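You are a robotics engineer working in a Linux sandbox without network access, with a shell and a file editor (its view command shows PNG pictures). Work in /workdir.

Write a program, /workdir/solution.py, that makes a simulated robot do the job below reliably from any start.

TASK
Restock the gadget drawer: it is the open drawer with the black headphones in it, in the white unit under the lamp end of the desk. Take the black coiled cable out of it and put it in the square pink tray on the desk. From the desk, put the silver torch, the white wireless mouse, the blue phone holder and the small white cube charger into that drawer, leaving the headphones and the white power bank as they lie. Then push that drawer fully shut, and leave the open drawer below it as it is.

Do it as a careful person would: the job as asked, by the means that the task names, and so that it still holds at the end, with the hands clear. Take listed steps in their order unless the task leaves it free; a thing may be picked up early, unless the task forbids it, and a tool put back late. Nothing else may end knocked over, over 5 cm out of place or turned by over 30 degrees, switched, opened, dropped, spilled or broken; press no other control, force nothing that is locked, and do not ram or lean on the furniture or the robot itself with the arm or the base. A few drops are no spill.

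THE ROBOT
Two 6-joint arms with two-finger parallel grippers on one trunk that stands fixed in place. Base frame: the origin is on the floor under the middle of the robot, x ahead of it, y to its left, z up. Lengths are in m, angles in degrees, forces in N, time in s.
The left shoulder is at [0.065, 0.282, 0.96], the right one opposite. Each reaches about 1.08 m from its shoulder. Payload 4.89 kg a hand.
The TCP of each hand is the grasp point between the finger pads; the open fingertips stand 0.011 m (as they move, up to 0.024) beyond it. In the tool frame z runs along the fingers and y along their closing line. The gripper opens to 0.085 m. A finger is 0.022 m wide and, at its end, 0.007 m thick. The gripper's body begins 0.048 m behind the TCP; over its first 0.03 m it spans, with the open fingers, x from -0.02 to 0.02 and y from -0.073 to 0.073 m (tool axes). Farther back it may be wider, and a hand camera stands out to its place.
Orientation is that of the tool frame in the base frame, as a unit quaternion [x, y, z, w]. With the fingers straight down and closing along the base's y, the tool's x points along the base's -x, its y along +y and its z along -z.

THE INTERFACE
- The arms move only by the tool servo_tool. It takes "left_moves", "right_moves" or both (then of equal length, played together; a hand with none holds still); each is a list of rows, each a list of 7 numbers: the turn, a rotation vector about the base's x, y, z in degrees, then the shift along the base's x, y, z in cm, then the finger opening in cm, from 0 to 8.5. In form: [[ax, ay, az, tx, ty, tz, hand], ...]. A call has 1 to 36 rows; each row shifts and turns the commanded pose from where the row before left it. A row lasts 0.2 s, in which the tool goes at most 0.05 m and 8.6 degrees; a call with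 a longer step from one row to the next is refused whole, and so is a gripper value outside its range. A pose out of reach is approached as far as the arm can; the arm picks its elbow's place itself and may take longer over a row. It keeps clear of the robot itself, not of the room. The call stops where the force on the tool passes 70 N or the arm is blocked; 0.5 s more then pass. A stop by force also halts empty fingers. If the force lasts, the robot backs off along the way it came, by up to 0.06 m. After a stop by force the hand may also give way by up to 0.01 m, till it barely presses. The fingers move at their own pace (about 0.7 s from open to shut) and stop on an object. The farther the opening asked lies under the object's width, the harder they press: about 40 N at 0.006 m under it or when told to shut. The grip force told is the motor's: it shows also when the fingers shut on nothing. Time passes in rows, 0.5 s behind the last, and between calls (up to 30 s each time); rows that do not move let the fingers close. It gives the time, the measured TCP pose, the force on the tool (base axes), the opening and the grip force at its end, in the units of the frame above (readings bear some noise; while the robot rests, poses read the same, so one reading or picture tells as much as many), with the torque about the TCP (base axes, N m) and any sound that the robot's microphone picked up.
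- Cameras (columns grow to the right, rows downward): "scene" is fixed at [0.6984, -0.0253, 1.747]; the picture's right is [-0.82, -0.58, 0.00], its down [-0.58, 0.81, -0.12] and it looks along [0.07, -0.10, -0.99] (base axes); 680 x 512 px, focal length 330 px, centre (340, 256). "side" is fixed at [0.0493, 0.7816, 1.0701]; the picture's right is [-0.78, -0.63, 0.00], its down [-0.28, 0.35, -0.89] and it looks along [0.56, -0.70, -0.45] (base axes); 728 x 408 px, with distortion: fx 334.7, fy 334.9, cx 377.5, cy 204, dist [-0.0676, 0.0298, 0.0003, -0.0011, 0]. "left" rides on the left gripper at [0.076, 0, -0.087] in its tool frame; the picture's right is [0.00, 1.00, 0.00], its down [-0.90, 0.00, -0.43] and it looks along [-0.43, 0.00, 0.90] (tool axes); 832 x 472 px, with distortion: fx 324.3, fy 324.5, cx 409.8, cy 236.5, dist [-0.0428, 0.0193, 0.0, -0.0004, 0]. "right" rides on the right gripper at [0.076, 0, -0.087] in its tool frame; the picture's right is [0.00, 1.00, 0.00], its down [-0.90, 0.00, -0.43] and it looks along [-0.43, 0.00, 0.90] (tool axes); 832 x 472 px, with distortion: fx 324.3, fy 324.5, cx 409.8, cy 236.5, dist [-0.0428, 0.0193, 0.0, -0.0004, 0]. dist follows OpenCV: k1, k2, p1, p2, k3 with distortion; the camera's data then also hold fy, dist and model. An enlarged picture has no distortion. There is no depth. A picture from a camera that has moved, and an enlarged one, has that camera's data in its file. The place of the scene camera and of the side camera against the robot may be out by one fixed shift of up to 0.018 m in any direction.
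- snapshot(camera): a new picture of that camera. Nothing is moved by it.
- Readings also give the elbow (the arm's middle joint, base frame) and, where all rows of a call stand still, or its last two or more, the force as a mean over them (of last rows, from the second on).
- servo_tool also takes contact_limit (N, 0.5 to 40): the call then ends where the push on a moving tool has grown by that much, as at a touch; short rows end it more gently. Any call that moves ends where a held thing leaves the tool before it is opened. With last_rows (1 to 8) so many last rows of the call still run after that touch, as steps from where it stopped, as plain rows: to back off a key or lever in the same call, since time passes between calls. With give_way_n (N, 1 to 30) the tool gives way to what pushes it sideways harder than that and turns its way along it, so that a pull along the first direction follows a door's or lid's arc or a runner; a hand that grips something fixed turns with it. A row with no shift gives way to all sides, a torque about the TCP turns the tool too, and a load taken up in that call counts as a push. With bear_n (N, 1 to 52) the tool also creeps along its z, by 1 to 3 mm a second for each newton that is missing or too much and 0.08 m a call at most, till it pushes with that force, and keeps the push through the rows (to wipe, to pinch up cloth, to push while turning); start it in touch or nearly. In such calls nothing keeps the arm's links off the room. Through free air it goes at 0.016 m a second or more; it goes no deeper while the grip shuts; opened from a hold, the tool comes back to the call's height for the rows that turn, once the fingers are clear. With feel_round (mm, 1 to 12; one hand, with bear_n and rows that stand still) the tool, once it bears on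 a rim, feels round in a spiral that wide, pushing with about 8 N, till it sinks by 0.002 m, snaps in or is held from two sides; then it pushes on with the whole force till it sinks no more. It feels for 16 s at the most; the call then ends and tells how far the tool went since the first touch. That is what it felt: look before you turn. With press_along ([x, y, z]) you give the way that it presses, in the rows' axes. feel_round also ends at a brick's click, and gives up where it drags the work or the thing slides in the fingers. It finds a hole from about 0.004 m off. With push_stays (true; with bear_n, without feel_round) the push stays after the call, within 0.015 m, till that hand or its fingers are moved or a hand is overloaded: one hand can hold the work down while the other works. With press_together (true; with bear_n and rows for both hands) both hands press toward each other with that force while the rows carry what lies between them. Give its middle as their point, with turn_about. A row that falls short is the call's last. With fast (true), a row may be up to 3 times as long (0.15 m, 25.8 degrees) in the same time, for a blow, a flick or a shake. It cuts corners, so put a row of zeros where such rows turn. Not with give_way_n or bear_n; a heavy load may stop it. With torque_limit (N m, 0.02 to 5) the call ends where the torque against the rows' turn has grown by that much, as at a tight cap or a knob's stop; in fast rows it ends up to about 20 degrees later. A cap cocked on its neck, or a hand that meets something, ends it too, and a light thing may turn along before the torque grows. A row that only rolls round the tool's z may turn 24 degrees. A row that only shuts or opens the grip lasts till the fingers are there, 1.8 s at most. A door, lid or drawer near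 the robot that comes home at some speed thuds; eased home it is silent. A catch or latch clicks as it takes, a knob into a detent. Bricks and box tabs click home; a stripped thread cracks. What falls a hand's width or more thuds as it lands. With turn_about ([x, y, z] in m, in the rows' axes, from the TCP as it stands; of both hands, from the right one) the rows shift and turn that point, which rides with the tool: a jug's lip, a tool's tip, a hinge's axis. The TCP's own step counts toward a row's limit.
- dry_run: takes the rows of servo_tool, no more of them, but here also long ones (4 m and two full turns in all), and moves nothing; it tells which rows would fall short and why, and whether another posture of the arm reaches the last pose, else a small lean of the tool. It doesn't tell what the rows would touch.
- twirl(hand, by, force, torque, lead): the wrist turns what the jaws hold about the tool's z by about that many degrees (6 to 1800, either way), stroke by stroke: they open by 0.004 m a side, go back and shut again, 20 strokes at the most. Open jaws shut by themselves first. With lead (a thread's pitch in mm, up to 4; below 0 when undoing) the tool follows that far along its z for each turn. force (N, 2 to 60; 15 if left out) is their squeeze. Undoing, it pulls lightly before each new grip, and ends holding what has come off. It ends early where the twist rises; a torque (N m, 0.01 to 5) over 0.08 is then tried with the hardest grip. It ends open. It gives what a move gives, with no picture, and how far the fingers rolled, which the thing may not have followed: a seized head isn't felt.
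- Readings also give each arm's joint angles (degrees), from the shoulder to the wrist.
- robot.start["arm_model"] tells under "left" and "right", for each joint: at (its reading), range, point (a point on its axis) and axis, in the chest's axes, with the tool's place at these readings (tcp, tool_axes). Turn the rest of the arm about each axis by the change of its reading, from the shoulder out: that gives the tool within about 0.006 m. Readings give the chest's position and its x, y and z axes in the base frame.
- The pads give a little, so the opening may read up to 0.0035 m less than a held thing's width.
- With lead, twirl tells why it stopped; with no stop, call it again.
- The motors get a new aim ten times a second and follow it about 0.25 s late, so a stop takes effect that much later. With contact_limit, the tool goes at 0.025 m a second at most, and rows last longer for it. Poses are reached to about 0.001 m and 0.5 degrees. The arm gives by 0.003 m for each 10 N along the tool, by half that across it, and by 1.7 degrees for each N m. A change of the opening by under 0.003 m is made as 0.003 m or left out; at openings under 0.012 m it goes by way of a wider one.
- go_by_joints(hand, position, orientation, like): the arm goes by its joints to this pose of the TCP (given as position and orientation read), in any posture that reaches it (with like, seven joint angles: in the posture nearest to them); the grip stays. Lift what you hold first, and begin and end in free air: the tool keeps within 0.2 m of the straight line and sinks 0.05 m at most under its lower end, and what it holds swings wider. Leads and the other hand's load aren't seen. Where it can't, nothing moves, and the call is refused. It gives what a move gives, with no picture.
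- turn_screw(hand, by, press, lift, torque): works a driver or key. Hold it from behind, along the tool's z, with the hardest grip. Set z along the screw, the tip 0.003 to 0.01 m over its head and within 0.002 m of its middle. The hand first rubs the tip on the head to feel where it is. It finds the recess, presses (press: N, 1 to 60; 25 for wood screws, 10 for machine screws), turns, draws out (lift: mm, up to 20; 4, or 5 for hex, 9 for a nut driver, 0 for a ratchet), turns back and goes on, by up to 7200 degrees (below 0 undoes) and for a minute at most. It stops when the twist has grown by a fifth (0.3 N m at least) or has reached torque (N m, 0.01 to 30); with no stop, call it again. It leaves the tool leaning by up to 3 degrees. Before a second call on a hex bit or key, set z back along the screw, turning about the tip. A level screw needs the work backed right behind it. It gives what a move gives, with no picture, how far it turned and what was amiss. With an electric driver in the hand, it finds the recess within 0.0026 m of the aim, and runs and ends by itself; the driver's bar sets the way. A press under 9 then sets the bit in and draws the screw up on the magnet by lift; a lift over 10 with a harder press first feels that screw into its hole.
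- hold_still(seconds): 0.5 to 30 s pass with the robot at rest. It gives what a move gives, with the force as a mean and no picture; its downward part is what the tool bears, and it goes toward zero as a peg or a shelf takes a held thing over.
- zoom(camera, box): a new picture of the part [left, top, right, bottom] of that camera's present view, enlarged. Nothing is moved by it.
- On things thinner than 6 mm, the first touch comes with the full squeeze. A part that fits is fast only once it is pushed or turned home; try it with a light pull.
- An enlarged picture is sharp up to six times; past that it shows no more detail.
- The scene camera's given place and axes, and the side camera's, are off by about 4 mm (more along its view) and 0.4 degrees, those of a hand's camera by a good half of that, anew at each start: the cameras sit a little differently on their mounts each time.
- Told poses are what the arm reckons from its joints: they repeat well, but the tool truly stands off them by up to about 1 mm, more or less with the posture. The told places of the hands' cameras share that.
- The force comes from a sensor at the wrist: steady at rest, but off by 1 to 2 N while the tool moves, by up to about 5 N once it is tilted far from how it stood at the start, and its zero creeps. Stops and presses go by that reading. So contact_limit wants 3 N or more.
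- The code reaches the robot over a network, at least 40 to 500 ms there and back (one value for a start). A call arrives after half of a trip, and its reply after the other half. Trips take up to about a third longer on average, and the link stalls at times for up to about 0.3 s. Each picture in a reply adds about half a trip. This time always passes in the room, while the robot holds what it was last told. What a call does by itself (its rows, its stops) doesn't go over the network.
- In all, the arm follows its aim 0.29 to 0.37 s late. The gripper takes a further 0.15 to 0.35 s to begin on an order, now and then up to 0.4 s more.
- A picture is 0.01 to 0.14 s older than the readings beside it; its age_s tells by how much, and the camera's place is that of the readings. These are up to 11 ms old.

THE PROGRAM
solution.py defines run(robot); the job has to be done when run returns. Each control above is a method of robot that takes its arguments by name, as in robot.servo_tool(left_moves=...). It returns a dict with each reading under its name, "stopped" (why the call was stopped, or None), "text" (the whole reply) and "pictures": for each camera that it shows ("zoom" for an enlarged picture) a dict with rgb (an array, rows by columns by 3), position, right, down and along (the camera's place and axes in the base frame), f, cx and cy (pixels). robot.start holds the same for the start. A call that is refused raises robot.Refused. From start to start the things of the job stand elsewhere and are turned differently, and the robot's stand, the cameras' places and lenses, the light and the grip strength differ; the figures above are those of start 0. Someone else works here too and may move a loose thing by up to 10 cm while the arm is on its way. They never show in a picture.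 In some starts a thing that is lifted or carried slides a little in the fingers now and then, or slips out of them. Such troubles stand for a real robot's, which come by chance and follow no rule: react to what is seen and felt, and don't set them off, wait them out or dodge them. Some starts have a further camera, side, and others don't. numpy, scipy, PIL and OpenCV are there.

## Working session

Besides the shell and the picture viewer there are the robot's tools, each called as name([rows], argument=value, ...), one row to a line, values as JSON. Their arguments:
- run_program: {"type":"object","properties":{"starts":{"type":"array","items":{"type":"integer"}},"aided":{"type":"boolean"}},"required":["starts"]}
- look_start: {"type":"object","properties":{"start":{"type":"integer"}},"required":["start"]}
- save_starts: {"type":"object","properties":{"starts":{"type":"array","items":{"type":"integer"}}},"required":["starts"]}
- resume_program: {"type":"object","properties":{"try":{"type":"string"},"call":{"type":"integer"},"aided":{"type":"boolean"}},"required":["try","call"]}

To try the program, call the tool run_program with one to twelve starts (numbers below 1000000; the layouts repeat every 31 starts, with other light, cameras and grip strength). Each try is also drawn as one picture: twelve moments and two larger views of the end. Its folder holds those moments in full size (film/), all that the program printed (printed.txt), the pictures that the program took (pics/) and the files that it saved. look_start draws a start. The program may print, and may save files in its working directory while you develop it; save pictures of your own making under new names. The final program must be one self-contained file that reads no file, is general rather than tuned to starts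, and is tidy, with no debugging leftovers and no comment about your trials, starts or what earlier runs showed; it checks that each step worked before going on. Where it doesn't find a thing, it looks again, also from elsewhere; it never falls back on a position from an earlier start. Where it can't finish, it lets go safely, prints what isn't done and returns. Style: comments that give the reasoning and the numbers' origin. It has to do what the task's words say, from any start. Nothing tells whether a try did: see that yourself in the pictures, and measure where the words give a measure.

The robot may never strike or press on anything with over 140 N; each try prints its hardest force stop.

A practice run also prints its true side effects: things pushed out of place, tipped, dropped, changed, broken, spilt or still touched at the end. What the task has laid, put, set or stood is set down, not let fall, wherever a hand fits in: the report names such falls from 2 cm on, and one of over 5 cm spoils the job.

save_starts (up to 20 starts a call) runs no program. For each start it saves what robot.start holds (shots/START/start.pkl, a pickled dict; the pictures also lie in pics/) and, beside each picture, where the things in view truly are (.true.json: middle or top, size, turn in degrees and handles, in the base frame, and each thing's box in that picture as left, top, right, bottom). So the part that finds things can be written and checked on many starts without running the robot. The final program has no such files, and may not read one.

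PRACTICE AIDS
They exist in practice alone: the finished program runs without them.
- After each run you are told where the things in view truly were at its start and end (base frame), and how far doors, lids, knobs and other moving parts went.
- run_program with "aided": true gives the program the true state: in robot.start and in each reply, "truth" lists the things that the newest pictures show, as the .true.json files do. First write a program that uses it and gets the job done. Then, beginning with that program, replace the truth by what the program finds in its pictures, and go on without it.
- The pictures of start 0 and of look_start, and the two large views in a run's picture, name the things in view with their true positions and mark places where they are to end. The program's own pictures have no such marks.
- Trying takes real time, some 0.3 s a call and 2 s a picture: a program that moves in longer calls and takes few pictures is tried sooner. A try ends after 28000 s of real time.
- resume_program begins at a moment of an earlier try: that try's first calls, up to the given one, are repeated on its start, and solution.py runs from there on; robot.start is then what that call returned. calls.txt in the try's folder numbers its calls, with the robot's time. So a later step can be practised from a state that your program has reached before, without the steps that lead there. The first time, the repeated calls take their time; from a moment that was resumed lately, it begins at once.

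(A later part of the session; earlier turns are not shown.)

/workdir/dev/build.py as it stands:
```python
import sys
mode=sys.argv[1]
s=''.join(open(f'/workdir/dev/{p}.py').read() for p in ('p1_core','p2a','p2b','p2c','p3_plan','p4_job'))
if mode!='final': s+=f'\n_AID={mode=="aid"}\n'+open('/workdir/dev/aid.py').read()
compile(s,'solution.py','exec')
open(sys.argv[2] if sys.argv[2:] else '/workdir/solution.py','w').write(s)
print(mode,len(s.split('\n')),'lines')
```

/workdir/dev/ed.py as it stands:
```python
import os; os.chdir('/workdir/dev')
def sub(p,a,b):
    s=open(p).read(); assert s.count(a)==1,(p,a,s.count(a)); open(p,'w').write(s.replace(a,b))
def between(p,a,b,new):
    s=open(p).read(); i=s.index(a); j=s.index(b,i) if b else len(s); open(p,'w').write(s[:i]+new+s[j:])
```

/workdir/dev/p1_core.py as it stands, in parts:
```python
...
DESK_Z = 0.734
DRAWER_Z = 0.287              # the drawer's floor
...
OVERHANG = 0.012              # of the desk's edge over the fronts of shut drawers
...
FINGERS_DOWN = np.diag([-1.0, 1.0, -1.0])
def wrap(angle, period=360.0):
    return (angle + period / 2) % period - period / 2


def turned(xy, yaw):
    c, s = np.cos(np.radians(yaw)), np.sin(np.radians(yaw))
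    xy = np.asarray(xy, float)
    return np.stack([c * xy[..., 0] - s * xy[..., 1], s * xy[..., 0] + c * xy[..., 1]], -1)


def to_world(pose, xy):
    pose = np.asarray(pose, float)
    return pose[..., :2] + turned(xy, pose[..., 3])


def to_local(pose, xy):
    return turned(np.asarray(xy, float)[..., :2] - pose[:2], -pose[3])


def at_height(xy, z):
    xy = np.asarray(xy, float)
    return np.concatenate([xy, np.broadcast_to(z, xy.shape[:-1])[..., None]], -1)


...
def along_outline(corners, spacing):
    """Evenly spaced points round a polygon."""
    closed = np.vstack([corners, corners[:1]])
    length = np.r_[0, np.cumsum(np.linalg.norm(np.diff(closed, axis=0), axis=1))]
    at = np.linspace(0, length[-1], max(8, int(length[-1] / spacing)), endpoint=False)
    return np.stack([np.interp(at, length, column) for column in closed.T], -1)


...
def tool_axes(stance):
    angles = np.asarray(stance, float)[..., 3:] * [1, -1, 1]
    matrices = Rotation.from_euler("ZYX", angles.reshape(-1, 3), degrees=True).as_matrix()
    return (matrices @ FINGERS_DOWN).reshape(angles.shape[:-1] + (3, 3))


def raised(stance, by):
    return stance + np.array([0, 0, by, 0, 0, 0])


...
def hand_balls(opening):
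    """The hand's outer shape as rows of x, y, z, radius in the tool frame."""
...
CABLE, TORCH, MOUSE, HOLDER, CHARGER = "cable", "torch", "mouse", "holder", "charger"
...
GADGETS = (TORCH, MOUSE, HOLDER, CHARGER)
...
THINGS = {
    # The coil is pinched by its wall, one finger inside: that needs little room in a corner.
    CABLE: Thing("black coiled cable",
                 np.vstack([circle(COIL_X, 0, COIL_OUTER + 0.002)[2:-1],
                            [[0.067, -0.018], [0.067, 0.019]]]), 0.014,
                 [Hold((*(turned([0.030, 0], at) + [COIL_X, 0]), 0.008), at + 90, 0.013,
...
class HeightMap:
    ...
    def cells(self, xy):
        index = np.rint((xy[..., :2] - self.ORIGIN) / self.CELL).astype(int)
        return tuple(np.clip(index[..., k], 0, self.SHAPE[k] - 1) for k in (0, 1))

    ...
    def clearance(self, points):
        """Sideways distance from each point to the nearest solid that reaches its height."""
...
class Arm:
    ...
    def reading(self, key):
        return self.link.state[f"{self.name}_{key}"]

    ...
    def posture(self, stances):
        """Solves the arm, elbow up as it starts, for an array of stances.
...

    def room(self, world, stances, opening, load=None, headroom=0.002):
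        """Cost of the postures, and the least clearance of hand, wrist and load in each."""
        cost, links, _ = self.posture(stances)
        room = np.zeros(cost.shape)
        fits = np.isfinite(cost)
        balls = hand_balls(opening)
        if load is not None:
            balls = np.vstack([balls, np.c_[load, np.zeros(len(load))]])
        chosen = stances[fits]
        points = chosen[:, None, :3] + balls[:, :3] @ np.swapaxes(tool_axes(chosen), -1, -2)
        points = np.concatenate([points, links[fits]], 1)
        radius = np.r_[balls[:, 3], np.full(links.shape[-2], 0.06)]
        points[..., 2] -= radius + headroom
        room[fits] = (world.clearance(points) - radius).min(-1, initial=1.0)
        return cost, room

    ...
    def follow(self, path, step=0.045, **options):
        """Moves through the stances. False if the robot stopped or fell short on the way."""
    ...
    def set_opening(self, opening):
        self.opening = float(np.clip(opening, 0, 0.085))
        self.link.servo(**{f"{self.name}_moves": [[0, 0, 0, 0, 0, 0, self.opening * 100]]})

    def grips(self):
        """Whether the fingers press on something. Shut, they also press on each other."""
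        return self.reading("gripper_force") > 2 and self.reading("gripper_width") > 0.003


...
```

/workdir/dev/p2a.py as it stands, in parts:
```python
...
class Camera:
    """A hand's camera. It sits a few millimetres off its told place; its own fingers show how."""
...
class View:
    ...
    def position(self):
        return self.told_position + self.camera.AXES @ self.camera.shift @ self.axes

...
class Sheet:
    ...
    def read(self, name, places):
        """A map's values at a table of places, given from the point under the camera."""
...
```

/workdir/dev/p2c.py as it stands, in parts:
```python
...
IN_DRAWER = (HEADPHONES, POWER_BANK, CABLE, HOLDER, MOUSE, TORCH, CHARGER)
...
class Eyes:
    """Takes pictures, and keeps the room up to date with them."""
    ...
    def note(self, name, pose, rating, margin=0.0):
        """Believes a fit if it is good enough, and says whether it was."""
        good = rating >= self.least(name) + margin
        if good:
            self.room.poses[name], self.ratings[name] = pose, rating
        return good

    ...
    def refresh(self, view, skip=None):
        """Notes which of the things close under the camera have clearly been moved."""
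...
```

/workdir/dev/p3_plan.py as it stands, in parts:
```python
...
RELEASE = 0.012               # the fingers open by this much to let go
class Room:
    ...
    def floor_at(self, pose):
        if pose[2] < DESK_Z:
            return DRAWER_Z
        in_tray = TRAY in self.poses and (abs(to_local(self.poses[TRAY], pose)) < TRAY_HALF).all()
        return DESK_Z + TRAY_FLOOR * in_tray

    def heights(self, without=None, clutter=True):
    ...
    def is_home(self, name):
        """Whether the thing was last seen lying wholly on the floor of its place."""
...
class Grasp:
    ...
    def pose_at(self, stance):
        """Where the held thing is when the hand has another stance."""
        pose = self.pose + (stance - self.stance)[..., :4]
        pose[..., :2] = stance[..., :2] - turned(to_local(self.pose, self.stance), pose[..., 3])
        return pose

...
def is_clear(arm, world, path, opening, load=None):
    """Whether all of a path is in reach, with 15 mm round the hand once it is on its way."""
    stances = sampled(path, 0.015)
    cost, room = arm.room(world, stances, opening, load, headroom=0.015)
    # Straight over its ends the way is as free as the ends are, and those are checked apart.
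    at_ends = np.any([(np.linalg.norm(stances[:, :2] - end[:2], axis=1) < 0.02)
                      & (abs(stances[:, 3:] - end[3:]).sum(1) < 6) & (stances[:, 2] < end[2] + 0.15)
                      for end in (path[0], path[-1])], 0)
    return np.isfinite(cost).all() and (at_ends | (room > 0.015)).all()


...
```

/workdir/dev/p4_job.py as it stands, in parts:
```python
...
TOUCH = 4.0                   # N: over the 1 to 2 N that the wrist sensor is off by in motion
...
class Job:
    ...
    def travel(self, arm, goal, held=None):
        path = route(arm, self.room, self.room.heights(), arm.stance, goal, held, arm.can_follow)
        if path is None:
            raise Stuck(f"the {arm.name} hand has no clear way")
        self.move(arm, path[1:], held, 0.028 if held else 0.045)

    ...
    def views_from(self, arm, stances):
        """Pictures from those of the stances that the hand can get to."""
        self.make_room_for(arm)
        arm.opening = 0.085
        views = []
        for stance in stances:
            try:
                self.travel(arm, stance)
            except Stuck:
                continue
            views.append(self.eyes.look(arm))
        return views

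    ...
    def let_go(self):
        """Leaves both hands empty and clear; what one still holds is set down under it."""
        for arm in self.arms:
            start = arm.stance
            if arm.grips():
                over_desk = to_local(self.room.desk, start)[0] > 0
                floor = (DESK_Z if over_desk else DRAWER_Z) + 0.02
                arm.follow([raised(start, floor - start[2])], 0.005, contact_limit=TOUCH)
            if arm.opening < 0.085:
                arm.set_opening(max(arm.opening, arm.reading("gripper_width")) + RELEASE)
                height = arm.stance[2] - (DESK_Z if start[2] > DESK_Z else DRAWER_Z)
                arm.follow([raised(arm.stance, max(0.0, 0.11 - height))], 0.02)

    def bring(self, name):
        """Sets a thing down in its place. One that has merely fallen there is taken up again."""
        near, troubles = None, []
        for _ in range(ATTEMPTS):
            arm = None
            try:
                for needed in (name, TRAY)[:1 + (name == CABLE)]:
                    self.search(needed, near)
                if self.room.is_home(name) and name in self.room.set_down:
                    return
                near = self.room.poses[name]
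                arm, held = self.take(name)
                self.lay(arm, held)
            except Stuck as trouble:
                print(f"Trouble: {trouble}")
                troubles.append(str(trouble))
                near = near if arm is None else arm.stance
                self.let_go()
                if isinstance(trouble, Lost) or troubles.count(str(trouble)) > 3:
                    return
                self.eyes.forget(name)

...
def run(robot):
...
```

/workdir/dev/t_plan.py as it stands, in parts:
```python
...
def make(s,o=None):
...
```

```bash
cd /workdir/dev && export OMP_NUM_THREADS=1; cat > /tmp/e1.py <<'E'
exec(open('/workdir/dev/ed.py').read())
sub('p3_plan.py','''    return np.isfinite(cost).all() and (at_ends | (room > 0.015)).all()
''','''    # A hand may stand just outside the model's cautious limits, and still has to get away.
    setting_out = np.linalg.norm(stances[:, :3] - path[0][:3], axis=1) < 0.02
    return (setting_out | np.isfinite(cost) & (at_ends | (room > 0.015))).all()
''')
sub('p1_core.py','''    def room(self, world''','''    def within_reach(self, stance):
        """The stance, drawn toward the shoulder if need be, so that the arm is not at full stretch."""
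        inward = np.r_[self.shoulder[:2] - stance[:2], np.zeros(4)]
        stances = stance + np.linspace(0, 0.15, 16)[:, None] * inward
        return stances[np.argmax(self.posture(stances)[0] < 1.5)]

    def room(self, world''')
sub('p4_job.py','''                self.travel(arm, stance)
            except''','''                self.travel(arm, arm.within_reach(stance))
            except''')
E
python3 /tmp/e1.py
cat > fz.py <<'E'
"""stand-in robot: kinematics only, truth-based eyes; finds logic / planner traps"""
import sys,time,traceback,builtins; sys.path.insert(0,'/workdir/dev')
exec(open('/workdir/dev/t_plan.py').read().split("def play")[0])
V=False
class FakeView:
    def __init__(s,arm):
        st=arm.stance; A=tool_axes(st); s.position=st[:3]+A@Camera.MOUNT; s.axes=Camera.AXES@A.T
    def sees(s,p):
        r=(p[:3]-s.position)@s.axes.T
        if r[2]<.02 or abs(r[0]/r[2])>1.25 or abs(r[1]/r[2])>.72: return False
        if p[2]<.7 and s.position[2]>DESK_Z:       # hidden by the desk
            x=p[:2]+(s.position[:2]-p[:2])*(DESK_Z-p[2])/(s.position[2]-p[2])
            if to_local(W.true.desk,x)[0]>0: return False
        return True
    def hide(s,*a): pass
class World:
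    class Refused(Exception): pass
    def __init__(s,seed,slip,move):
        global W; W=s
        s.rng=np.random.default_rng(seed); lay=seed%31
        job=make(lay); s.true=job.room; s.start=dict(job.link.robot.start); s.state={k:v for k,v in s.start.items() if k not in('pictures',)}
        s.arms={a.name:a for a in job.arms}; s.joblink=job.link
        s.cmd={n:(Rotation.from_quat(s.start[n+'_orientation']),np.array(s.start[n+'_position'])) for n in s.arms}
        s.width={n:.085 for n in s.arms}; s.held={n:None for n in s.arms}; s.slip,s.move=slip,move; s.log=[]; s.n=0; s.shut=False; s.pushing=False
        if seed>=31:
            for n in GADGETS+(CABLE,): s.scatter(n,.07 if n!=CABLE else .03,180)
    def free(s,name,p,edge=.004):
        w=s.true.heights(name); o=along_outline(THINGS[name].outline,.006); pts=to_world(p,np.vstack([o,o*.5]))
        if p[2]<.7:
            x,y=to_local(s.true.drawer,pts).T
            if x.min()<0 or abs(y).max()>.15: return False
        elif to_local(s.true.desk,p)[0]<.015: return False
        return w.clearance(at_height(pts,p[2]+.002)).min()>=edge
    def scatter(s,name,r,turn,p0=None,edge=.012,least=0.):
        p0=s.true.poses[name] if p0 is None else p0
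        for k in range(400):
            a=s.rng.uniform(0,360); p=p0+np.r_[turned([s.rng.uniform(least,r+k*.0003),0],a),0,s.rng.uniform(-1,1)*(turn+k/2)]
            p[2]=s.true.floor_at(p)
            if s.free(name,p,edge): s.true.poses[name]=p; return True
        return False
    def stance(s,n):
        R,p=s.cmd[n]; return np.r_[p,Rotation.from_matrix(R.as_matrix()@FINGERS_DOWN).as_euler('ZYX',degrees=True)*[1,-1,1]]
    def reachable(s,n,st):
        a=s.arms[n]; inward=np.r_[a.shoulder-st[:3],0,0,0]; inward/=np.linalg.norm(inward)
        return np.isfinite(a.posture(np.array([st,st+.004*inward,st-.01*inward,raised(st,.01),raised(st,-.01)]))[0]).any()
    def dry_run(s,**a):
        return dict(text='ok')
    def snapshot(s,camera): return {}
    def servo_tool(s,contact_limit=None,**a):
        (k,rows),=a.items(); n=k.split('_')[0]; s.n+=1; stopped=None; text=''
        if len(rows)>36: raise s.Refused('rows')
        for r in rows:
            if np.linalg.norm(r[:3])>8.6 or np.linalg.norm(r[3:6])>5 or not 0<=r[6]<=8.5: raise s.Refused(f'row {r}')
        world=s.true.heights(); bumped=False
        for r in rows:
            old=s.cmd[n]; s.cmd[n]=(Rotation.from_rotvec(r[:3],degrees=True)*old[0],old[1]+np.array(r[3:6])/100); st=s.stance(n)
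            if not s.reachable(n,st): s.cmd[n]=old; text='out of reach'; s.log.append(f'REACH {n} {st.round(3)}'); break
            ask=r[6]/100; h=s.held[n]
            if h:
                p=h.pose_at(st); over=to_local(s.true.desk,p)[0]>0 and p[2]>.7; p_=p.copy(); p_[2]=DESK_Z if over else DRAWER_Z
                o=along_outline(THINGS[h.name].outline,.006); top=max(s.true.floor_at(p_),world.height[world.cells(to_world(p,o*.97))].max())
                if p[2]<top-.0005 and r[5]<0:
                    s.cmd[n]=(s.cmd[n][0],s.cmd[n][1]+[0,0,min(top-p[2],-r[5]/100)]); stopped='touch'
                    if contact_limit is None: s.log.append(f'HARD TOUCH {h.name}')
                    break
                if ask>h.width+.001:
                    s.held[n]=None; p[2]=top; s.true.poses[h.name]=p
                    if top>s.true.floor_at(p_)+.003: s.log.append(f'LAID ON SOMETHING {h.name}')
                    s.width[n]=ask
                elif contact_limit is None and s.rng.random()<s.slip/30:
                    s.held[n]=None; s.width[n]=ask; x,y=to_local(s.true.drawer,p)
                    if over or (x>0 and abs(y)<.15): s.scatter(h.name,.03,60,p_,.002); s.log.append(f'slip {h.name} {s.true.poses.get(h.name,p).round(3)}')
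                    else: s.log.append(f'slip FLOOR {h.name}')
                    stopped='left the tool'; break
                continue
            if ask<s.width[n]-.002 and len(rows)==1:
                for name in (CABLE,)+GADGETS:
                    p=s.true.poses.get(name)
                    if p is None or st[2]-p[2]>.045: continue
                    for hold in THINGS[name].holds:
                        if np.linalg.norm(to_world(p,hold.point[:2])-st[:2])<.016 and abs(wrap(st[3]-p[3]-hold.turn,180))<12 and ask<hold.width<s.width[n] and not s.held[n]:
                            s.held[n]=Grasp(name,s.true.poses.pop(name),st,hold.width,0,0); s.width[n]=hold.width
                if s.held[n]: continue
            s.width[n]=ask
            if ask==0 and st[2]<.41: s.pushing=True
            if s.pushing:
                shut=to_local(s.true.drawer,s.true.desk)[0]+OVERHANG
                if contact_limit and to_local(s.true.drawer,st)[0]>shut-.025: s.shut=True; stopped='touch'; break
            elif not bumped:
                pts=st[:3]+hand_balls(ask)[:,:3]@tool_axes(st).T
                if (world.height[world.cells(pts)]>pts[:,2]+.001).any():
                    if contact_limit: s.cmd[n]=old; stopped='touch'; break
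                    s.log.append(f'BUMP {n} {st.round(3)}'); bumped=True
        for m in s.arms:
            if m==n:
                R,p=s.cmd[m]; R=Rotation.from_rotvec(s.rng.normal(0,.15,3),degrees=True)*R; p=p+s.rng.normal(0,.0003,3)
                s.state[m+'_position']=p.tolist(); s.state[m+'_orientation']=R.as_quat().tolist(); s.cmd[m]=(R,p)
            s.state[m+'_gripper_width']=s.width[m]; s.state[m+'_gripper_force']=30. if s.held[m] else 0.
        return dict(s.state,stopped=stopped,text=text)
def noisy(p): return p+np.r_[W.rng.normal(0,.0008,2),0,W.rng.normal(0,.5)]
def look(self,arm):
    name=sys._getframe(1).f_locals.get('name')
    if name in W.true.poses and W.true.poses[name][2]>.7 and not W.true.is_home(name) and W.rng.random()<W.move:
        W.scatter(name,.09,25,least=.04); W.log.append(f'moved {name} {W.true.poses[name].round(3)}')
    return FakeView(arm)
def seen(name,views,near,r):
    p=W.true.poses.get(name)
    return p is not None and any(v.sees(p) for v in views) and np.linalg.norm(p[:3]-near[:3])<r
def fit_near(name,views,pose): return (noisy(W.true.poses[name]),.8) if seen(name,views,pose,.015) else (pose,.1)
def ff(self,views): self.room.drawer,self.room.desk=noisy(W.true.drawer)*[1,1,1,.3],W.true.desk+np.r_[W.rng.normal(0,.002,2),0,0]; self.room.desk[3]=self.room.drawer[3]; return True
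def survey(self,views,names,frame,xr,yr):
    for n in names:
        p=W.true.poses.get(n)
        if p is not None and abs(p[2]-frame[2])<.01 and any(v.sees(p) for v in views):
            x,y=to_local(frame,p)
            if xr[0]<x<xr[1] and yr[0]<y<yr[1]: self.note(n,noisy(p),.8)
Eyes.look=look; Eyes.find_furniture=ff; Eyes.survey=survey; Eyes.drawer_gap=lambda s,v:0. if W.shut else .05
Eyes.find_near=lambda s,name,v,pose:(noisy(W.true.poses[name]),.8) if seen(name,[v],pose,.13) else (None,0.)
Eyes.fit_at=lambda s,name,v,pose:(*fit_near(name,[v],pose),float(v.sees(pose)))
Eyes.update_held=lambda s,h,st,v:s.refresh(v)
Eyes.mark_clutter=lambda s,v:setattr(s.room,'clutter',W.true.clutter)
Eyes.survey_drawer=lambda s,views,names:s.survey(views,[n for n in IN_DRAWER if n in names],s.room.drawer,(0.025,.4),(-.135,.135))
def print(*a): W.log.append(' '.join(map(str,a)))
if __name__=='__main__':
    a,b,slip,move=int(sys.argv[1]),int(sys.argv[2]),float(sys.argv[3]),float(sys.argv[4]); good=0
    for seed in range(a,b):
        w=World(seed,slip,move); p0={k:v.copy() for k,v in w.true.poses.items()}; t=time.process_time()
        try: run(w)
        except Exception: w.log.append('CRASH '+traceback.format_exc())
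        ok=w.shut and all(w.true.is_home(n) for n in (CABLE,)+GADGETS); good+=ok
        odd=[l for l in w.log if l.split()[0].isupper()]
        if not ok or odd or b-a==1 or w.log[-1][:3]!='The':
            builtins.print(seed,'OK' if ok else 'FAIL',w.n,'calls %.0fs'%(time.process_time()-t)); [builtins.print('     ',l[:1500 if 'CRASH' in l else 130]) for l in w.log]
            builtins.print('      left:',{n:(w.true.poses[n]-np.r_[w.true.desk[:2],0,0]).round(3).tolist() for n in (CABLE,)+GADGETS if n in w.true.poses and not w.true.is_home(n)},'desk',w.true.desk[:2],flush=True)
    builtins.print('good',good,'of',b-a,'cpu',round(time.process_time()))
E
(timeout 550 python3 fz.py 0 16 0 0 > /tmp/f1.txt 2>&1 &  timeout 550 python3 fz.py 16 31 0 0 > /tmp/f2.txt 2>&1; wait); cat /tmp/f1.txt /tmp/f2.txt | head -80
```

```text
0 FAIL 144 calls 14s
      Trouble: the fingers met something on their way to the black coiled cable
      Trouble: the fingers met something on their way to the black coiled cable
      Trouble: the fingers met something on their way to the black coiled cable
      Trouble: the fingers met something on their way to the black coiled cable
      Trouble: the fingers met something on their way to the black coiled cable
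      Trouble: the fingers met something on their way to the black coiled cable
      Trouble: the fingers met something on their way to the black coiled cable
      Trouble: the fingers met something on their way to the black coiled cable
      Not done: the black coiled cable is not in the pink tray; the drawer is not shut
      left: {'cable': [-0.327, 0.055, 0.287, -104.0]} desk [0.74 0.25]
1 FAIL 136 calls 14s
      Trouble: the fingers met something on their way to the black coiled cable
      Trouble: the fingers met something on their way to the black coiled cable
      Trouble: the fingers met something on their way to the black coiled cable
      Trouble: the fingers met something on their way to the black coiled cable
      Trouble: the fingers met something on their way to the black coiled cable
      Trouble: the fingers met something on their way to the black coiled cable
      Trouble: the fingers met something on their way to the black coiled cable
      Trouble: the fingers met something on their way to the black coiled cable
      Not done: the black coiled cable is not in the pink tray; the drawer is not shut
      left: {'cable': [-0.309, 0.017, 0.287, -11.0]} desk [0.74 0.2 ]
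2 FAIL 143 calls 14s
      Trouble: the fingers met something on their way to the black coiled cable
      Trouble: the fingers met something on their way to the black coiled cable
      Trouble: the fingers met something on their way to the black coiled cable
      Trouble: the fingers met something on their way to the black coiled cable
      BUMP left [  0.329   0.34    0.316  -0.053 -14.292  -0.062]
      BUMP left [  0.333   0.34    0.378   0.263 -14.222  -0.194]
      Trouble: the fingers met something on their way to the black coiled cable
      Trouble: the fingers met something on their way to the black coiled cable
      Trouble: the fingers met something on their way to the black coiled cable
      Trouble: the fingers met something on their way to the black coiled cable
      Not done: the black coiled cable is not in the pink tray; the drawer is not shut
      left: {'cable': [-0.221, 0.064, 0.287, -140.0]} desk [0.64 0.25]
3 FAIL 162 calls 15s
      Trouble: the fingers met something on their way to the black coiled cable
      Trouble: the fingers met something on their way to the black coiled cable
      Trouble: the fingers met something on their way to the black coiled cable
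      Trouble: the fingers met something on their way to the black coiled cable
      Trouble: the fingers met something on their way to the black coiled cable
      Trouble: the fingers met something on their way to the black coiled cable
      Trouble: the fingers met something on their way to the black coiled cable
      Trouble: the fingers met something on their way to the black coiled cable
      Not done: the black coiled cable is not in the pink tray; the drawer is not shut
      left: {'cable': [-0.21, 0.09, 0.287, 152.0]} desk [0.69 0.3 ]
4 FAIL 159 calls 17s
      Trouble: the fingers met something on their way to the black coiled cable
      Trouble: the fingers met something on their way to the black coiled cable
      Trouble: the fingers met something on their way to the black coiled cable
      Trouble: the fingers met something on their way to the black coiled cable
      Trouble: the fingers met something on their way to the black coiled cable
      Trouble: the fingers met something on their way to the black coiled cable
      Trouble: the fingers met something on their way to the black coiled cable
      Trouble: the fingers met something on their way to the black coiled cable
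      Not done: the black coiled cable is not in the pink tray; the drawer is not shut
      left: {'cable': [-0.219, 0.087, 0.287, -91.0]} desk [0.74 0.25]
5 FAIL 341 calls 35s
      Trouble: the fingers met something on their way to the black coiled cable
      Trouble: the fingers met something on their way to the black coiled cable
      Trouble: the fingers met something on their way to the black coiled cable
      Trouble: the fingers met something on their way to the black coiled cable
      Trouble: the fingers met something on their way to the black coiled cable
      Trouble: the fingers met something on their way to the black coiled cable
      Trouble: the fingers met something on their way to the black coiled cable
      BUMP left [  0.425   0.26    0.335  36.069 -21.265   0.29 ]
      Trouble: the fingers met something on their way to the black coiled cable
      Not done: the black coiled cable is not in the pink tray; the white wireless mouse is not in the drawer; the drawer is not shut
      left: {'cable': [-0.272, 0.079, 0.287, 5.0], 'mouse': [0.075, -0.171, 0.734, 0.083]} desk [0.69 0.2 ]
6 FAIL 145 calls 15s
      Trouble: the fingers met something on their way to the black coiled cable
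      Trouble: the fingers met something on their way to the black coiled cable
      Trouble: the fingers met something on their way to the black coiled cable
      Trouble: the fingers met something on their way to the black coiled cable
      Trouble: the fingers met something on their way to the black coiled cable
      Trouble: the fingers met something on their way to the black coiled cable
      Trouble: the fingers met something on their way to the black coiled cable
      Trouble: the fingers met something on their way to the black coiled cable
      Not done: the black coiled cable is not in the pink tray; the drawer is not shut
      left: {'cable': [-0.223, 0.057, 0.287, 42.0]} desk [0.69 0.3 ]
```

```bash
cd /workdir/dev && export OMP_NUM_THREADS=1; cat > /tmp/e1.py <<'E'
exec(open('/workdir/dev/ed.py').read())
between('p4_job.py','''        for arm in self.arms:
            start = arm.stance
''','''    def bring''','''        for arm in self.arms:
            if arm.grips():
                floor = DESK_Z if to_local(self.room.desk, arm.stance)[0] > 0 else DRAWER_Z
                arm.follow([raised(arm.stance, floor + 0.02 - arm.stance[2])], 0.005,
                           contact_limit=TOUCH)
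                arm.set_opening(arm.reading("gripper_width") + RELEASE)
            height = arm.stance[2] - (DESK_Z if arm.stance[2] > DESK_Z else DRAWER_Z)
            if height < 0.1:
                arm.follow([raised(arm.stance, 0.11 - height)], 0.02)

''')
sub('fz.py',"world=s.true.heights(); bumped","world=s.true.heights(CABLE if not s.held[n] else None); bumped")
E
python3 /tmp/e1.py
(timeout 550 python3 fz.py 0 16 0 0 > /tmp/f1.txt 2>&1 &  timeout 550 python3 fz.py 16 31 0 0 > /tmp/f2.txt 2>&1; wait); cat /tmp/f1.txt /tmp/f2.txt | head -80
```

```text
0 OK 110 calls 9s
      BUMP left [ 0.564  0.177  0.32  -0.269 14.044  0.156]
      The drawer is restocked and shut.
      left: {} desk [0.74 0.25]
2 FAIL 92 calls 8s
      REACH left [ 0.452  0.25   0.362  0.068 41.897 -0.   ]
      Giving up: the left hand was stopped on its way
      Not done: the drawer is not shut
      left: {} desk [0.64 0.25]
3 FAIL 107 calls 9s
      REACH left [ 0.501  0.299  0.362 -0.158 41.897 -0.   ]
      Giving up: the left hand was stopped on its way
      Not done: the drawer is not shut
      left: {} desk [0.69 0.3 ]
6 FAIL 93 calls 8s
      REACH left [ 0.505  0.3    0.36  -0.087 45.    -0.   ]
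      Giving up: the left hand was stopped on its way
      Not done: the drawer is not shut
      left: {} desk [0.69 0.3 ]
8 FAIL 106 calls 8s
      REACH left [ 0.503  0.251  0.36  -0.098 45.    -0.   ]
      Giving up: the left hand was stopped on its way
      Not done: the drawer is not shut
      left: {} desk [0.69 0.25]
14 FAIL 93 calls 7s
      BUMP left [ 0.53   0.301  0.32   0.229 13.708 -0.031]
      REACH left [ 0.502  0.302  0.362 -0.017 41.897  0.   ]
      Giving up: the left hand was stopped on its way
      Not done: the drawer is not shut
      left: {} desk [0.69 0.3 ]
good 11 of 16 cpu 130
20 FAIL 93 calls 8s
      REACH left [ 0.5    0.248  0.36  -0.18  45.    -0.   ]
      Giving up: the left hand was stopped on its way
      Not done: the drawer is not shut
      left: {} desk [0.69 0.25]
23 FAIL 92 calls 8s
      REACH left [ 0.502  0.301  0.362 -0.087 41.897 -0.   ]
      Giving up: the left hand was stopped on its way
      Not done: the drawer is not shut
      left: {} desk [0.69 0.3 ]
24 FAIL 105 calls 9s
      REACH left [ 0.503  0.3    0.362  0.265 41.897  0.   ]
      Giving up: the left hand was stopped on its way
      Not done: the drawer is not shut
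      left: {} desk [0.69 0.3 ]
good 12 of 15 cpu 124
```

```bash
cd /workdir/dev && export OMP_NUM_THREADS=1; cat > /tmp/e1.py <<'E'
exec(open('/workdir/dev/ed.py').read())
sub('fz.py',"if not s.reachable(n,st):","if not s.pushing and not s.reachable(n,st):")
sub('fz.py',"bumped=False\n","bumped=False; low=cv2.erode(world.height,np.ones((3,3)))\n")
sub('fz.py',"if (world.height[world.cells(pts)]>pts[:,2]+.001).any():","hit=low[world.cells(pts)]>pts[:,2]+.001\n                if hit.any():")
sub('fz.py',"f'BUMP {n} {st.round(3)}'","f'BUMP {n} {st.round(3)} open {ask:.3f} at {pts[hit][0].round(3)} top {low[world.cells(pts)][hit][0]:.3f} balls {np.flatnonzero(hit)}'")
sub('fz.py',"else 130]","else 190]")
E
python3 /tmp/e1.py
(timeout 570 python3 fz.py 31 71 0.5 0.03 > /tmp/f1.txt 2>&1 &  timeout 570 python3 fz.py 71 111 0.5 0.03 > /tmp/f2.txt 2>&1; wait); cat /tmp/f1.txt /tmp/f2.txt | head -150
```

```text
31 FAIL 178 calls 36s
      slip cable [ 0.588  0.268  0.287 -5.656]
      Trouble: the black coiled cable slipped out of the fingers
      slip torch [  0.465   0.312   0.287 -10.636]
      Trouble: the silver torch slipped out of the fingers
      slip mouse [  0.929  -0.225   0.734 -57.602]
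      Trouble: the white wireless mouse slipped out of the fingers
      BUMP right [  0.926  -0.214   0.773 -63.441   7.566   0.329] open 0.047 at [ 0.912 -0.237  0.754] top 0.769 balls [ 0  1  3  4  6  7 23 26 29]
      slip mouse [ 0.912 -0.171  0.734  2.364]
      Trouble: the white wireless mouse slipped out of the fingers
      Trouble: neither arm can take the white wireless mouse where it lies
      Trouble: neither arm can take the white wireless mouse where it lies
      Trouble: neither arm can take the white wireless mouse where it lies
      Trouble: neither arm can take the white wireless mouse where it lies
      slip holder [  0.561   0.22    0.287 129.56 ]
      Trouble: the blue phone holder slipped out of the fingers
      Trouble: neither arm can take the white wireless mouse where it lies
      Trouble: neither arm can take the white wireless mouse where it lies
      Trouble: neither arm can take the white wireless mouse where it lies
      Trouble: neither arm can take the white wireless mouse where it lies
      Not done: the white wireless mouse is not in the drawer; the drawer is not shut
      left: {'mouse': [0.172, -0.421, 0.734, 2.364]} desk [0.74 0.25]
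33 OK 194 calls 24s
      moved torch [  0.794   0.1     0.734 -35.788]
      slip torch [  0.756   0.11    0.734 -33.246]
      Trouble: the silver torch slipped out of the fingers
      BUMP left [  0.74    0.121   0.798 -29.149   0.046   0.287] open 0.017 at [0.745 0.109 0.774] top 0.778 balls [ 0  3  6 23 26 29]
      slip mouse [   0.481    0.25     0.287 -138.177]
      Trouble: the white wireless mouse slipped out of the fingers
      slip mouse [   0.45     0.245    0.287 -186.646]
      Trouble: the white wireless mouse slipped out of the fingers
      slip holder [   0.379    0.25     0.287 -243.179]
      Trouble: the blue phone holder slipped out of the fingers
      slip holder [   0.371    0.251    0.287 -258.151]
      Trouble: the blue phone holder slipped out of the fingers
      slip charger [   0.905   -0.005    0.734 -184.855]
      Trouble: the small white cube charger slipped out of the fingers
      slip charger [   0.472    0.179    0.287 -128.199]
      Trouble: the small white cube charger slipped out of the fingers
      slip charger [  0.705   0.056   0.734 -32.666]
      Trouble: the small white cube charger slipped out of the fingers
      The drawer is restocked and shut.
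      left: {} desk [0.64 0.25]
34 OK 204 calls 33s
      slip cable [  0.475   0.377   0.287 203.977]
      Trouble: the black coiled cable slipped out of the fingers
      slip cable [  0.474   0.376   0.287 160.434]
      Trouble: the black coiled cable slipped out of the fingers
      slip mouse [ 0.712 -0.059  0.734 84.97 ]
      Trouble: the white wireless mouse slipped out of the fingers
      REACH left [  0.671  -0.147   0.862 -71.244 -27.411  10.379]
      Trouble: the left hand was stopped on its way
      moved mouse [ 0.709 -0.151  0.734 79.767]
      slip holder [  0.778   0.101   0.734 198.188]
      Trouble: the blue phone holder slipped out of the fingers
      slip holder [ 0.617  0.284  0.287 98.555]
      Trouble: the blue phone holder slipped out of the fingers
      Trouble: neither arm can take the blue phone holder where it lies
      Trouble: neither arm can take the blue phone holder where it lies
      Trouble: neither arm can take the blue phone holder where it lies
      Trouble: neither arm can take the blue phone holder where it lies
      slip charger [  0.939   0.011   0.734 168.568]
      Trouble: the small white cube charger slipped out of the fingers
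      slip charger [  0.93    0.026   0.734 126.656]
      Trouble: the small white cube charger slipped out of the fingers
      BUMP left [  0.923   0.018   0.776 -11.599  13.892  -0.447] open 0.015 at [0.94  0.021 0.756] top 0.760 balls [23 24 26 27 28 29 30 31]
      slip charger [  0.412   0.295   0.287 199.182]
      Trouble: the small white cube charger slipped out of the fingers
      Trouble: neither arm can take the blue phone holder where it lies
      Trouble: neither arm can take the blue phone holder where it lies
      Trouble: neither arm can take the blue phone holder where it lies
      Trouble: neither arm can take the blue phone holder where it lies
      The drawer is restocked and shut.
      left: {} desk [0.69 0.3 ]
38 OK 198 calls 27s
      slip cable [   0.803    0.164    0.734 -219.911]
      Trouble: the black coiled cable slipped out of the fingers
      slip torch [  0.81    0.098   0.734 105.552]
      Trouble: the silver torch slipped out of the fingers
      BUMP left [  0.814   0.099   0.771 -79.835   0.411   0.218] open 0.017 at [0.807 0.087 0.748] top 0.778 balls [ 0  1  3  4  6  7 23 26]
      slip torch [  0.467   0.312   0.287 139.374]
      Trouble: the silver torch slipped out of the fingers
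      slip torch [  0.449   0.305   0.287 137.98 ]
      Trouble: the silver torch slipped out of the fingers
      slip holder [ 0.882  0.038  0.734 93.196]
      Trouble: the blue phone holder slipped out of the fingers
      slip charger [  0.772   0.094   0.734 -11.378]
      Trouble: the small white cube charger slipped out of the fingers
      slip charger [ 0.766  0.138  0.734 36.229]
      Trouble: the small white cube charger slipped out of the fingers
      slip charger [  0.575   0.152   0.287 310.955]
      Trouble: the small white cube charger slipped out of the fingers
      Trouble: neither arm can take the small white cube charger where it lies
      Trouble: neither arm can take the small white cube charger where it lies
      Trouble: neither arm can take the small white cube charger where it lies
      Trouble: neither arm can take the small white cube charger where it lies
      Trouble: neither arm can take the small white cube charger where it lies
      Trouble: neither arm can take the small white cube charger where it lies
      Trouble: neither arm can take the small white cube charger where it lies
      Trouble: neither arm can take the small white cube charger where it lies
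      The drawer is restocked and shut.
      left: {} desk [0.74 0.25]
39 FAIL 359 calls 38s
      slip cable [  0.432   0.335   0.287 -55.28 ]
      Trouble: the black coiled cable slipped out of the fingers
      Trouble: the fingers met something on their way to the silver torch
      Trouble: the fingers met something on their way to the silver torch
      Trouble: the fingers met something on their way to the silver torch
      Trouble: the fingers met something on their way to the silver torch
      Trouble: the fingers met something on their way to the white wireless mouse
      Trouble: the fingers met something on their way to the white wireless mouse
      Trouble: the fingers met something on their way to the white wireless mouse
      Trouble: the fingers met something on their way to the white wireless mouse
      Trouble: the fingers met something on their way to the blue phone holder
      Trouble: the fingers met something on their way to the blue phone holder
      Trouble: the fingers met something on their way to the blue phone holder
      Trouble: the fingers met something on their way to the blue phone holder
      Trouble: the fingers met something on their way to the small white cube charger
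      Trouble: the fingers met something on their way to the small white cube charger
      Trouble: the fingers met something on their way to the small white cube charger
      Trouble: the fingers met something on their way to the small white cube charger
      Trouble: the fingers met something on their way to the silver torch
      Trouble: the fingers met something on their way to the silver torch
      moved torch [ 0.747 -0.526  0.734 11.014]
      Trouble: the fingers met something on their way to the silver torch
      Trouble: the fingers met something on their way to the silver torch
      Trouble: the fingers met something on their way to the white wireless mouse
      Trouble: the fingers met something on their way to the white wireless mouse
      Trouble: the fingers met something on their way to the white wireless mouse
      Trouble: the fingers met something on their way to the white wireless mouse
      Trouble: the fingers met something on their way to the blue phone holder
      Trouble: the fingers met something on their way to the blue phone holder
      Trouble: the fingers met something on their way to the blue phone holder
      Trouble: the fingers met something on their way to the blue phone holder
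      Trouble: the fingers met something on their way to the small white cube charger
      Trouble: the fingers met something on their way to the small white cube charger
      Trouble: the fingers met something on their way to the small white cube charger
      Trouble: the fingers met something on their way to the small white cube charger
      Not done: the silver torch is not in the drawer; the white wireless mouse is not in the drawer; the blue phone holder is not in the drawer; the small white cube charger is not in the drawer;
      left: {'torch': [0.057, -0.776, 0.734, 11.014], 'mouse': [0.177, -0.532, 0.734, 248.863], 'holder': [0.107, -0.183, 0.734, 245.526], 'charger': [0.17, -0.138, 0.734, 217.234]} desk [0.69 0.25]
40 FAIL 377 calls 56s
      slip cable [0.6   0.202 0.287 2.405]
      Trouble: the black coiled cable slipped out of the fingers
      slip cable [0.594 0.205 0.287 5.282]
      Trouble: the black coiled cable slipped out of the fingers
      Trouble: the fingers met something on their way to the silver torch
      Trouble: the fingers met something on their way to the silver torch
      moved torch [ 0.818 -0.463  0.734 38.858]
      Trouble: the fingers met something on their way to the silver torch
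      Trouble: the fingers met something on their way to the silver torch
```

```bash
cd /workdir/dev && export OMP_NUM_THREADS=1; cat > /tmp/e1.py <<'E'
exec(open('/workdir/dev/ed.py').read())
sub('fz.py',"            if ask==0 and st[2]<.41: s.pushing=True\n","")
sub('fz.py',"def print(*a)","""_sd=Job.shut_drawer
def sd(self): W.pushing=True; _sd(self)
Job.shut_drawer=sd
def print(*a)""")
sub('fz.py',"            elif not bumped:","            elif not bumped and not any('slip' in l for l in s.log[-1:]):")
sub('fz.py',"def print(*a): W.log.append(' '.join(map(str,a)))","""def print(*a):
    t=' '.join(map(str,a))
    if t not in W.log[-3:]: W.log.append(t)
    if 'neither' in t or 'no free' in t or 'no clear' in t:
        f=f'/tmp/fz/{W.seed}_{[k for k in N if THINGS[k].title in t and k] or ""}.pkl'.replace("'",'').replace('[','').replace(']','')
        if not os.path.exists(f): pickle.dump(dict(lay=W.seed%31,poses=W.true.poses,text=t),open(f,'wb'))
import os; os.makedirs('/tmp/fz',exist_ok=True)""")
sub('fz.py',"s.rng=np","s.seed=seed; s.rng=np")
sub('fz.py',"for l in w.log]\n","for k,l in enumerate(w.log) if b-a==1 or not plain(l) or not all(map(plain,w.log[k+1:k+3])) and l[:4] in('slip','move')]\n")
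sub('fz.py',"if __name__=='__main__':\n    a,b","def plain(l): return l[:4] in ('slip','move','The ') or 'slipped' in l or 'not close' in l\nif __name__=='__main__':\n    a,b")
sub('fz.py',"odd=[l for l in w.log if l.split()[0].isupper()]","odd=[l for l in w.log if not plain(l)]")
E
python3 /tmp/e1.py; cd /workdir; python3 dev/build.py log; cd dev
(timeout 570 python3 fz.py 31 71 0.3 0.03 > /tmp/f1.txt 2>&1 &  timeout 570 python3 fz.py 71 111 0.3 0.03 > /tmp/f2.txt 2>&1; wait); cat /tmp/f1.txt /tmp/f2.txt | head -150
```

```text
log 1844 lines
34 FAIL 201 calls 29s
      slip torch [ 0.79  -0.112  0.734 -6.139]
      Trouble: neither arm can take the silver torch where it lies
      slip holder [  0.775   0.139   0.734 175.751]
      Trouble: neither arm can take the silver torch where it lies
      Not done: the silver torch is not in the drawer; the drawer is not shut
      left: {'torch': [0.1, -0.412, 0.734, -6.139]} desk [0.69 0.3 ]
35 FAIL 174 calls 31s
      slip mouse [   0.717    0.178    0.793 -319.226]
      Trouble: the white wireless mouse was not found
      slip holder [   0.679    0.138    0.287 -305.102]
      Trouble: neither arm can take the blue phone holder where it lies
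      Trouble: the white wireless mouse was not found
      Not done: the white wireless mouse is not in the drawer; the drawer is not shut
      left: {} desk [0.74 0.25]
41 OK 128 calls 15s
      slip charger [   0.518    0.3      0.287 -140.312]
      Trouble: neither arm can take the small white cube charger where it lies
      left: {} desk [0.74 0.3 ]
42 OK 139 calls 13s
      moved mouse [  0.849  -0.201   0.734 289.961]
      Trouble: the left hand has no clear way
      left: {} desk [0.74 0.25]
47 OK 162 calls 24s
      slip cable [0.491 0.319 0.287 8.441]
      REACH left [ 0.849  0.006  0.894 30.127 -7.233  0.272]
      Trouble: the left hand was stopped on its way
      slip charger [   0.582    0.23     0.287 -235.257]
      Trouble: neither arm can take the small white cube charger where it lies
      left: {} desk [0.74 0.3 ]
49 OK 155 calls 24s
      slip charger [  0.581   0.098   0.287 187.459]
      Trouble: neither arm can take the small white cube charger where it lies
      left: {} desk [0.74 0.2 ]
51 OK 172 calls 20s
      slip charger [  0.525   0.303   0.287 -14.699]
      Trouble: neither arm can take the small white cube charger where it lies
      left: {} desk [0.69 0.25]
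52 FAIL 163 calls 17s
      slip holder [  0.842   0.087   0.734 -85.512]
      Trouble: neither arm can take the small white cube charger where it lies
      Not done: the small white cube charger is not in the drawer; the drawer is not shut
      left: {'charger': [0.318, -0.232, 0.734, -164.437]} desk [0.74 0.2 ]
54 FAIL 211 calls 44s
      slip torch [   0.635    0.258    0.787 -142.853]
      Trouble: the silver torch was not found
      moved mouse [   0.807   -0.243    0.734 -124.352]
      moved mouse [   0.764   -0.177    0.734 -118.548]
      Trouble: the white wireless mouse is not seen twice in one place
      slip mouse [ 0.59   0.294  0.287 23.926]
      Trouble: neither arm can take the white wireless mouse where it lies
      slip charger [  0.932   0.143   0.734 -55.703]
      Trouble: the silver torch was not found
      Trouble: neither arm can take the white wireless mouse where it lies
      Not done: the silver torch is not in the drawer; the drawer is not shut
      left: {} desk [0.69 0.3 ]
59 OK 174 calls 25s
      slip holder [   0.575    0.137    0.287 -317.174]
      Trouble: neither arm can take the blue phone holder where it lies
      slip charger [  0.484   0.199   0.287 180.375]
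      Trouble: neither arm can take the blue phone holder where it lies
      left: {} desk [0.74 0.2 ]
72 OK 168 calls 25s
      slip mouse [  0.645   0.309   0.287 182.591]
      Trouble: neither arm can take the white wireless mouse where it lies
      left: {} desk [0.74 0.3 ]
75 FAIL 163 calls 21s
      slip mouse [  0.786   0.204   0.769 200.285]
      Trouble: the white wireless mouse was not found
      Not done: the white wireless mouse is not in the drawer; the drawer is not shut
      left: {} desk [0.79 0.3 ]
76 OK 137 calls 14s
      slip charger [  0.532   0.201   0.287 -57.713]
      Trouble: neither arm can take the small white cube charger where it lies
      left: {} desk [0.69 0.3 ]
77 FAIL 323 calls 45s
      slip cable [   0.561    0.199    0.287 -176.316]
      Trouble: neither arm can take the black coiled cable where it lies
      moved mouse [  0.753   0.09    0.734 -24.041]
      Not done: the black coiled cable is not in the pink tray; the white wireless mouse is not in the drawer; the drawer is not shut
      left: {'cable': [-0.129, -0.001, 0.287, -176.316], 'mouse': [0.098, -0.182, 0.734, -39.493]} desk [0.69 0.2 ]
79 OK 201 calls 37s
      slip mouse [  0.63    0.262   0.287 168.371]
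      Trouble: neither arm can take the white wireless mouse where it lies
      BUMP left [  0.465   0.26    0.317  89.505 -13.951   0.   ] open 0.058 at [0.501 0.266 0.295] top 0.331 balls [1 2 5]
      slip torch [  0.429   0.3     0.287 238.691]
      Trouble: neither arm can take the white wireless mouse where it lies
      left: {} desk [0.74 0.25]
82 OK 112 calls 13s
      slip holder [  0.616   0.229   0.287 188.343]
      Trouble: neither arm can take the blue phone holder where it lies
      left: {} desk [0.69 0.25]
83 FAIL 194 calls 33s
      slip cable [  0.697   0.151   0.789 -95.849]
      Trouble: the black coiled cable was not found
      slip charger [  0.577   0.102   0.287 -63.605]
      Trouble: neither arm can take the small white cube charger where it lies
      Trouble: the black coiled cable was not found
      Not done: the black coiled cable is not in the pink tray; the drawer is not shut
      left: {} desk [0.74 0.2 ]
84 OK 158 calls 34s
      slip torch [  0.843  -0.174   0.734 -15.99 ]
      slip torch [   0.649    0.148    0.287 -363.058]
      Trouble: neither arm can take the silver torch where it lies
      slip charger [   0.818    0.053    0.734 -211.432]
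      Trouble: neither arm can take the silver torch where it lies
      left: {} desk [0.74 0.25]
85 OK 117 calls 11s
      moved torch [ 0.734 -0.332  0.734  3.962]
      moved torch [ 0.734 -0.275  0.734  1.376]
      Trouble: the silver torch is not where it was
      left: {} desk [0.69 0.3 ]
88 OK 165 calls 22s
      slip mouse [  0.559   0.19    0.287 195.679]
      Trouble: neither arm can take the white wireless mouse where it lies
      slip charger [  0.658   0.097   0.287 206.635]
      Trouble: neither arm can take the small white cube charger where it lies
      left: {} desk [0.69 0.2 ]
90 OK 158 calls 17s
      slip mouse [0.555 0.198 0.287 5.18 ]
      moved charger [  0.87    0.002   0.734 117.533]
      Trouble: no free place was found for the small white cube charger
      left: {} desk [0.74 0.2 ]
91 FAIL 157 calls 26s
      slip torch [ 0.972 -0.113  0.734 77.464]
      Trouble: neither arm can take the silver torch where it lies
      slip holder [  0.575   0.178   0.287 -16.657]
      Trouble: neither arm can take the blue phone holder where it lies
      slip charger [   0.499    0.256    0.287 -139.706]
      Trouble: neither arm can take the silver torch where it lies
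      Trouble: neither arm can take the blue phone holder where it lies
      Not done: the silver torch is not in the drawer; the drawer is not shut
      left: {'torch': [0.232, -0.363, 0.734, 77.464]} desk [0.74 0.25]
93 OK 152 calls 22s
      slip charger [  0.685   0.141   0.287 327.55 ]
      Trouble: neither arm can take the small white cube charger where it lies
      left: {} desk [0.74 0.25]
95 FAIL 166 calls 27s
      slip mouse [  0.665  -0.034   0.734 -94.197]
      Trouble: neither arm can take the white wireless mouse where it lies
      slip charger [  0.893  -0.08    0.734 -25.404]
      Not done: the white wireless mouse is not in the drawer; the drawer is not shut
      left: {'mouse': [0.025, -0.284, 0.734, -94.197]} desk [0.64 0.25]
97 OK 127 calls 21s
      slip charger [   0.714    0.138    0.287 -498.245]
      Trouble: neither arm can take the small white cube charger where it lies
      left: {} desk [0.74 0.25]
```

```bash
cd /workdir; for r in runs/0{09,1[0-8]}_*; do if [ -f $r/servo.txt ]; then awk -v r=$(basename $r) '{ if ($0 ~ /held|left the|leaves|slip/) {print r, "PREV", prev; print r, "SLIP", $0}; prev=$0 }' $r/servo.txt | cut -c1-175; fi; done | head -60; grep -h "slipped" runs/0*/printed.txt | sort | uniq -c
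```

```text
017_start42 PREV 156 309.1 left [0.8621, 0.1096, 0.792] F [0.1, 0.3, -1.4] w 0.0281 31.8 ask 1.5 rows 4 
017_start42 SLIP 158 312.1 left [0.8091, 0.1419, 0.7918] F [-0.4, 0.7, -0.1] w 0.0151 0.1 ask 1.5 rows 36 stopped in row 9 (left hand): the held thing left the tool; the comma
      1 Trouble: the black coiled cable slipped out of the fingers
      1 Trouble: the silver torch slipped out of the fingers
      1 Trouble: the small white cube charger slipped out of the fingers
      4 Trouble: the white wireless mouse slipped out of the fingers
      1 the black coiled cable slipped out of the fingers; trying again
      2 the silver torch slipped out of the fingers; trying again
      6 the white wireless mouse slipped out of the fingers; trying again
```

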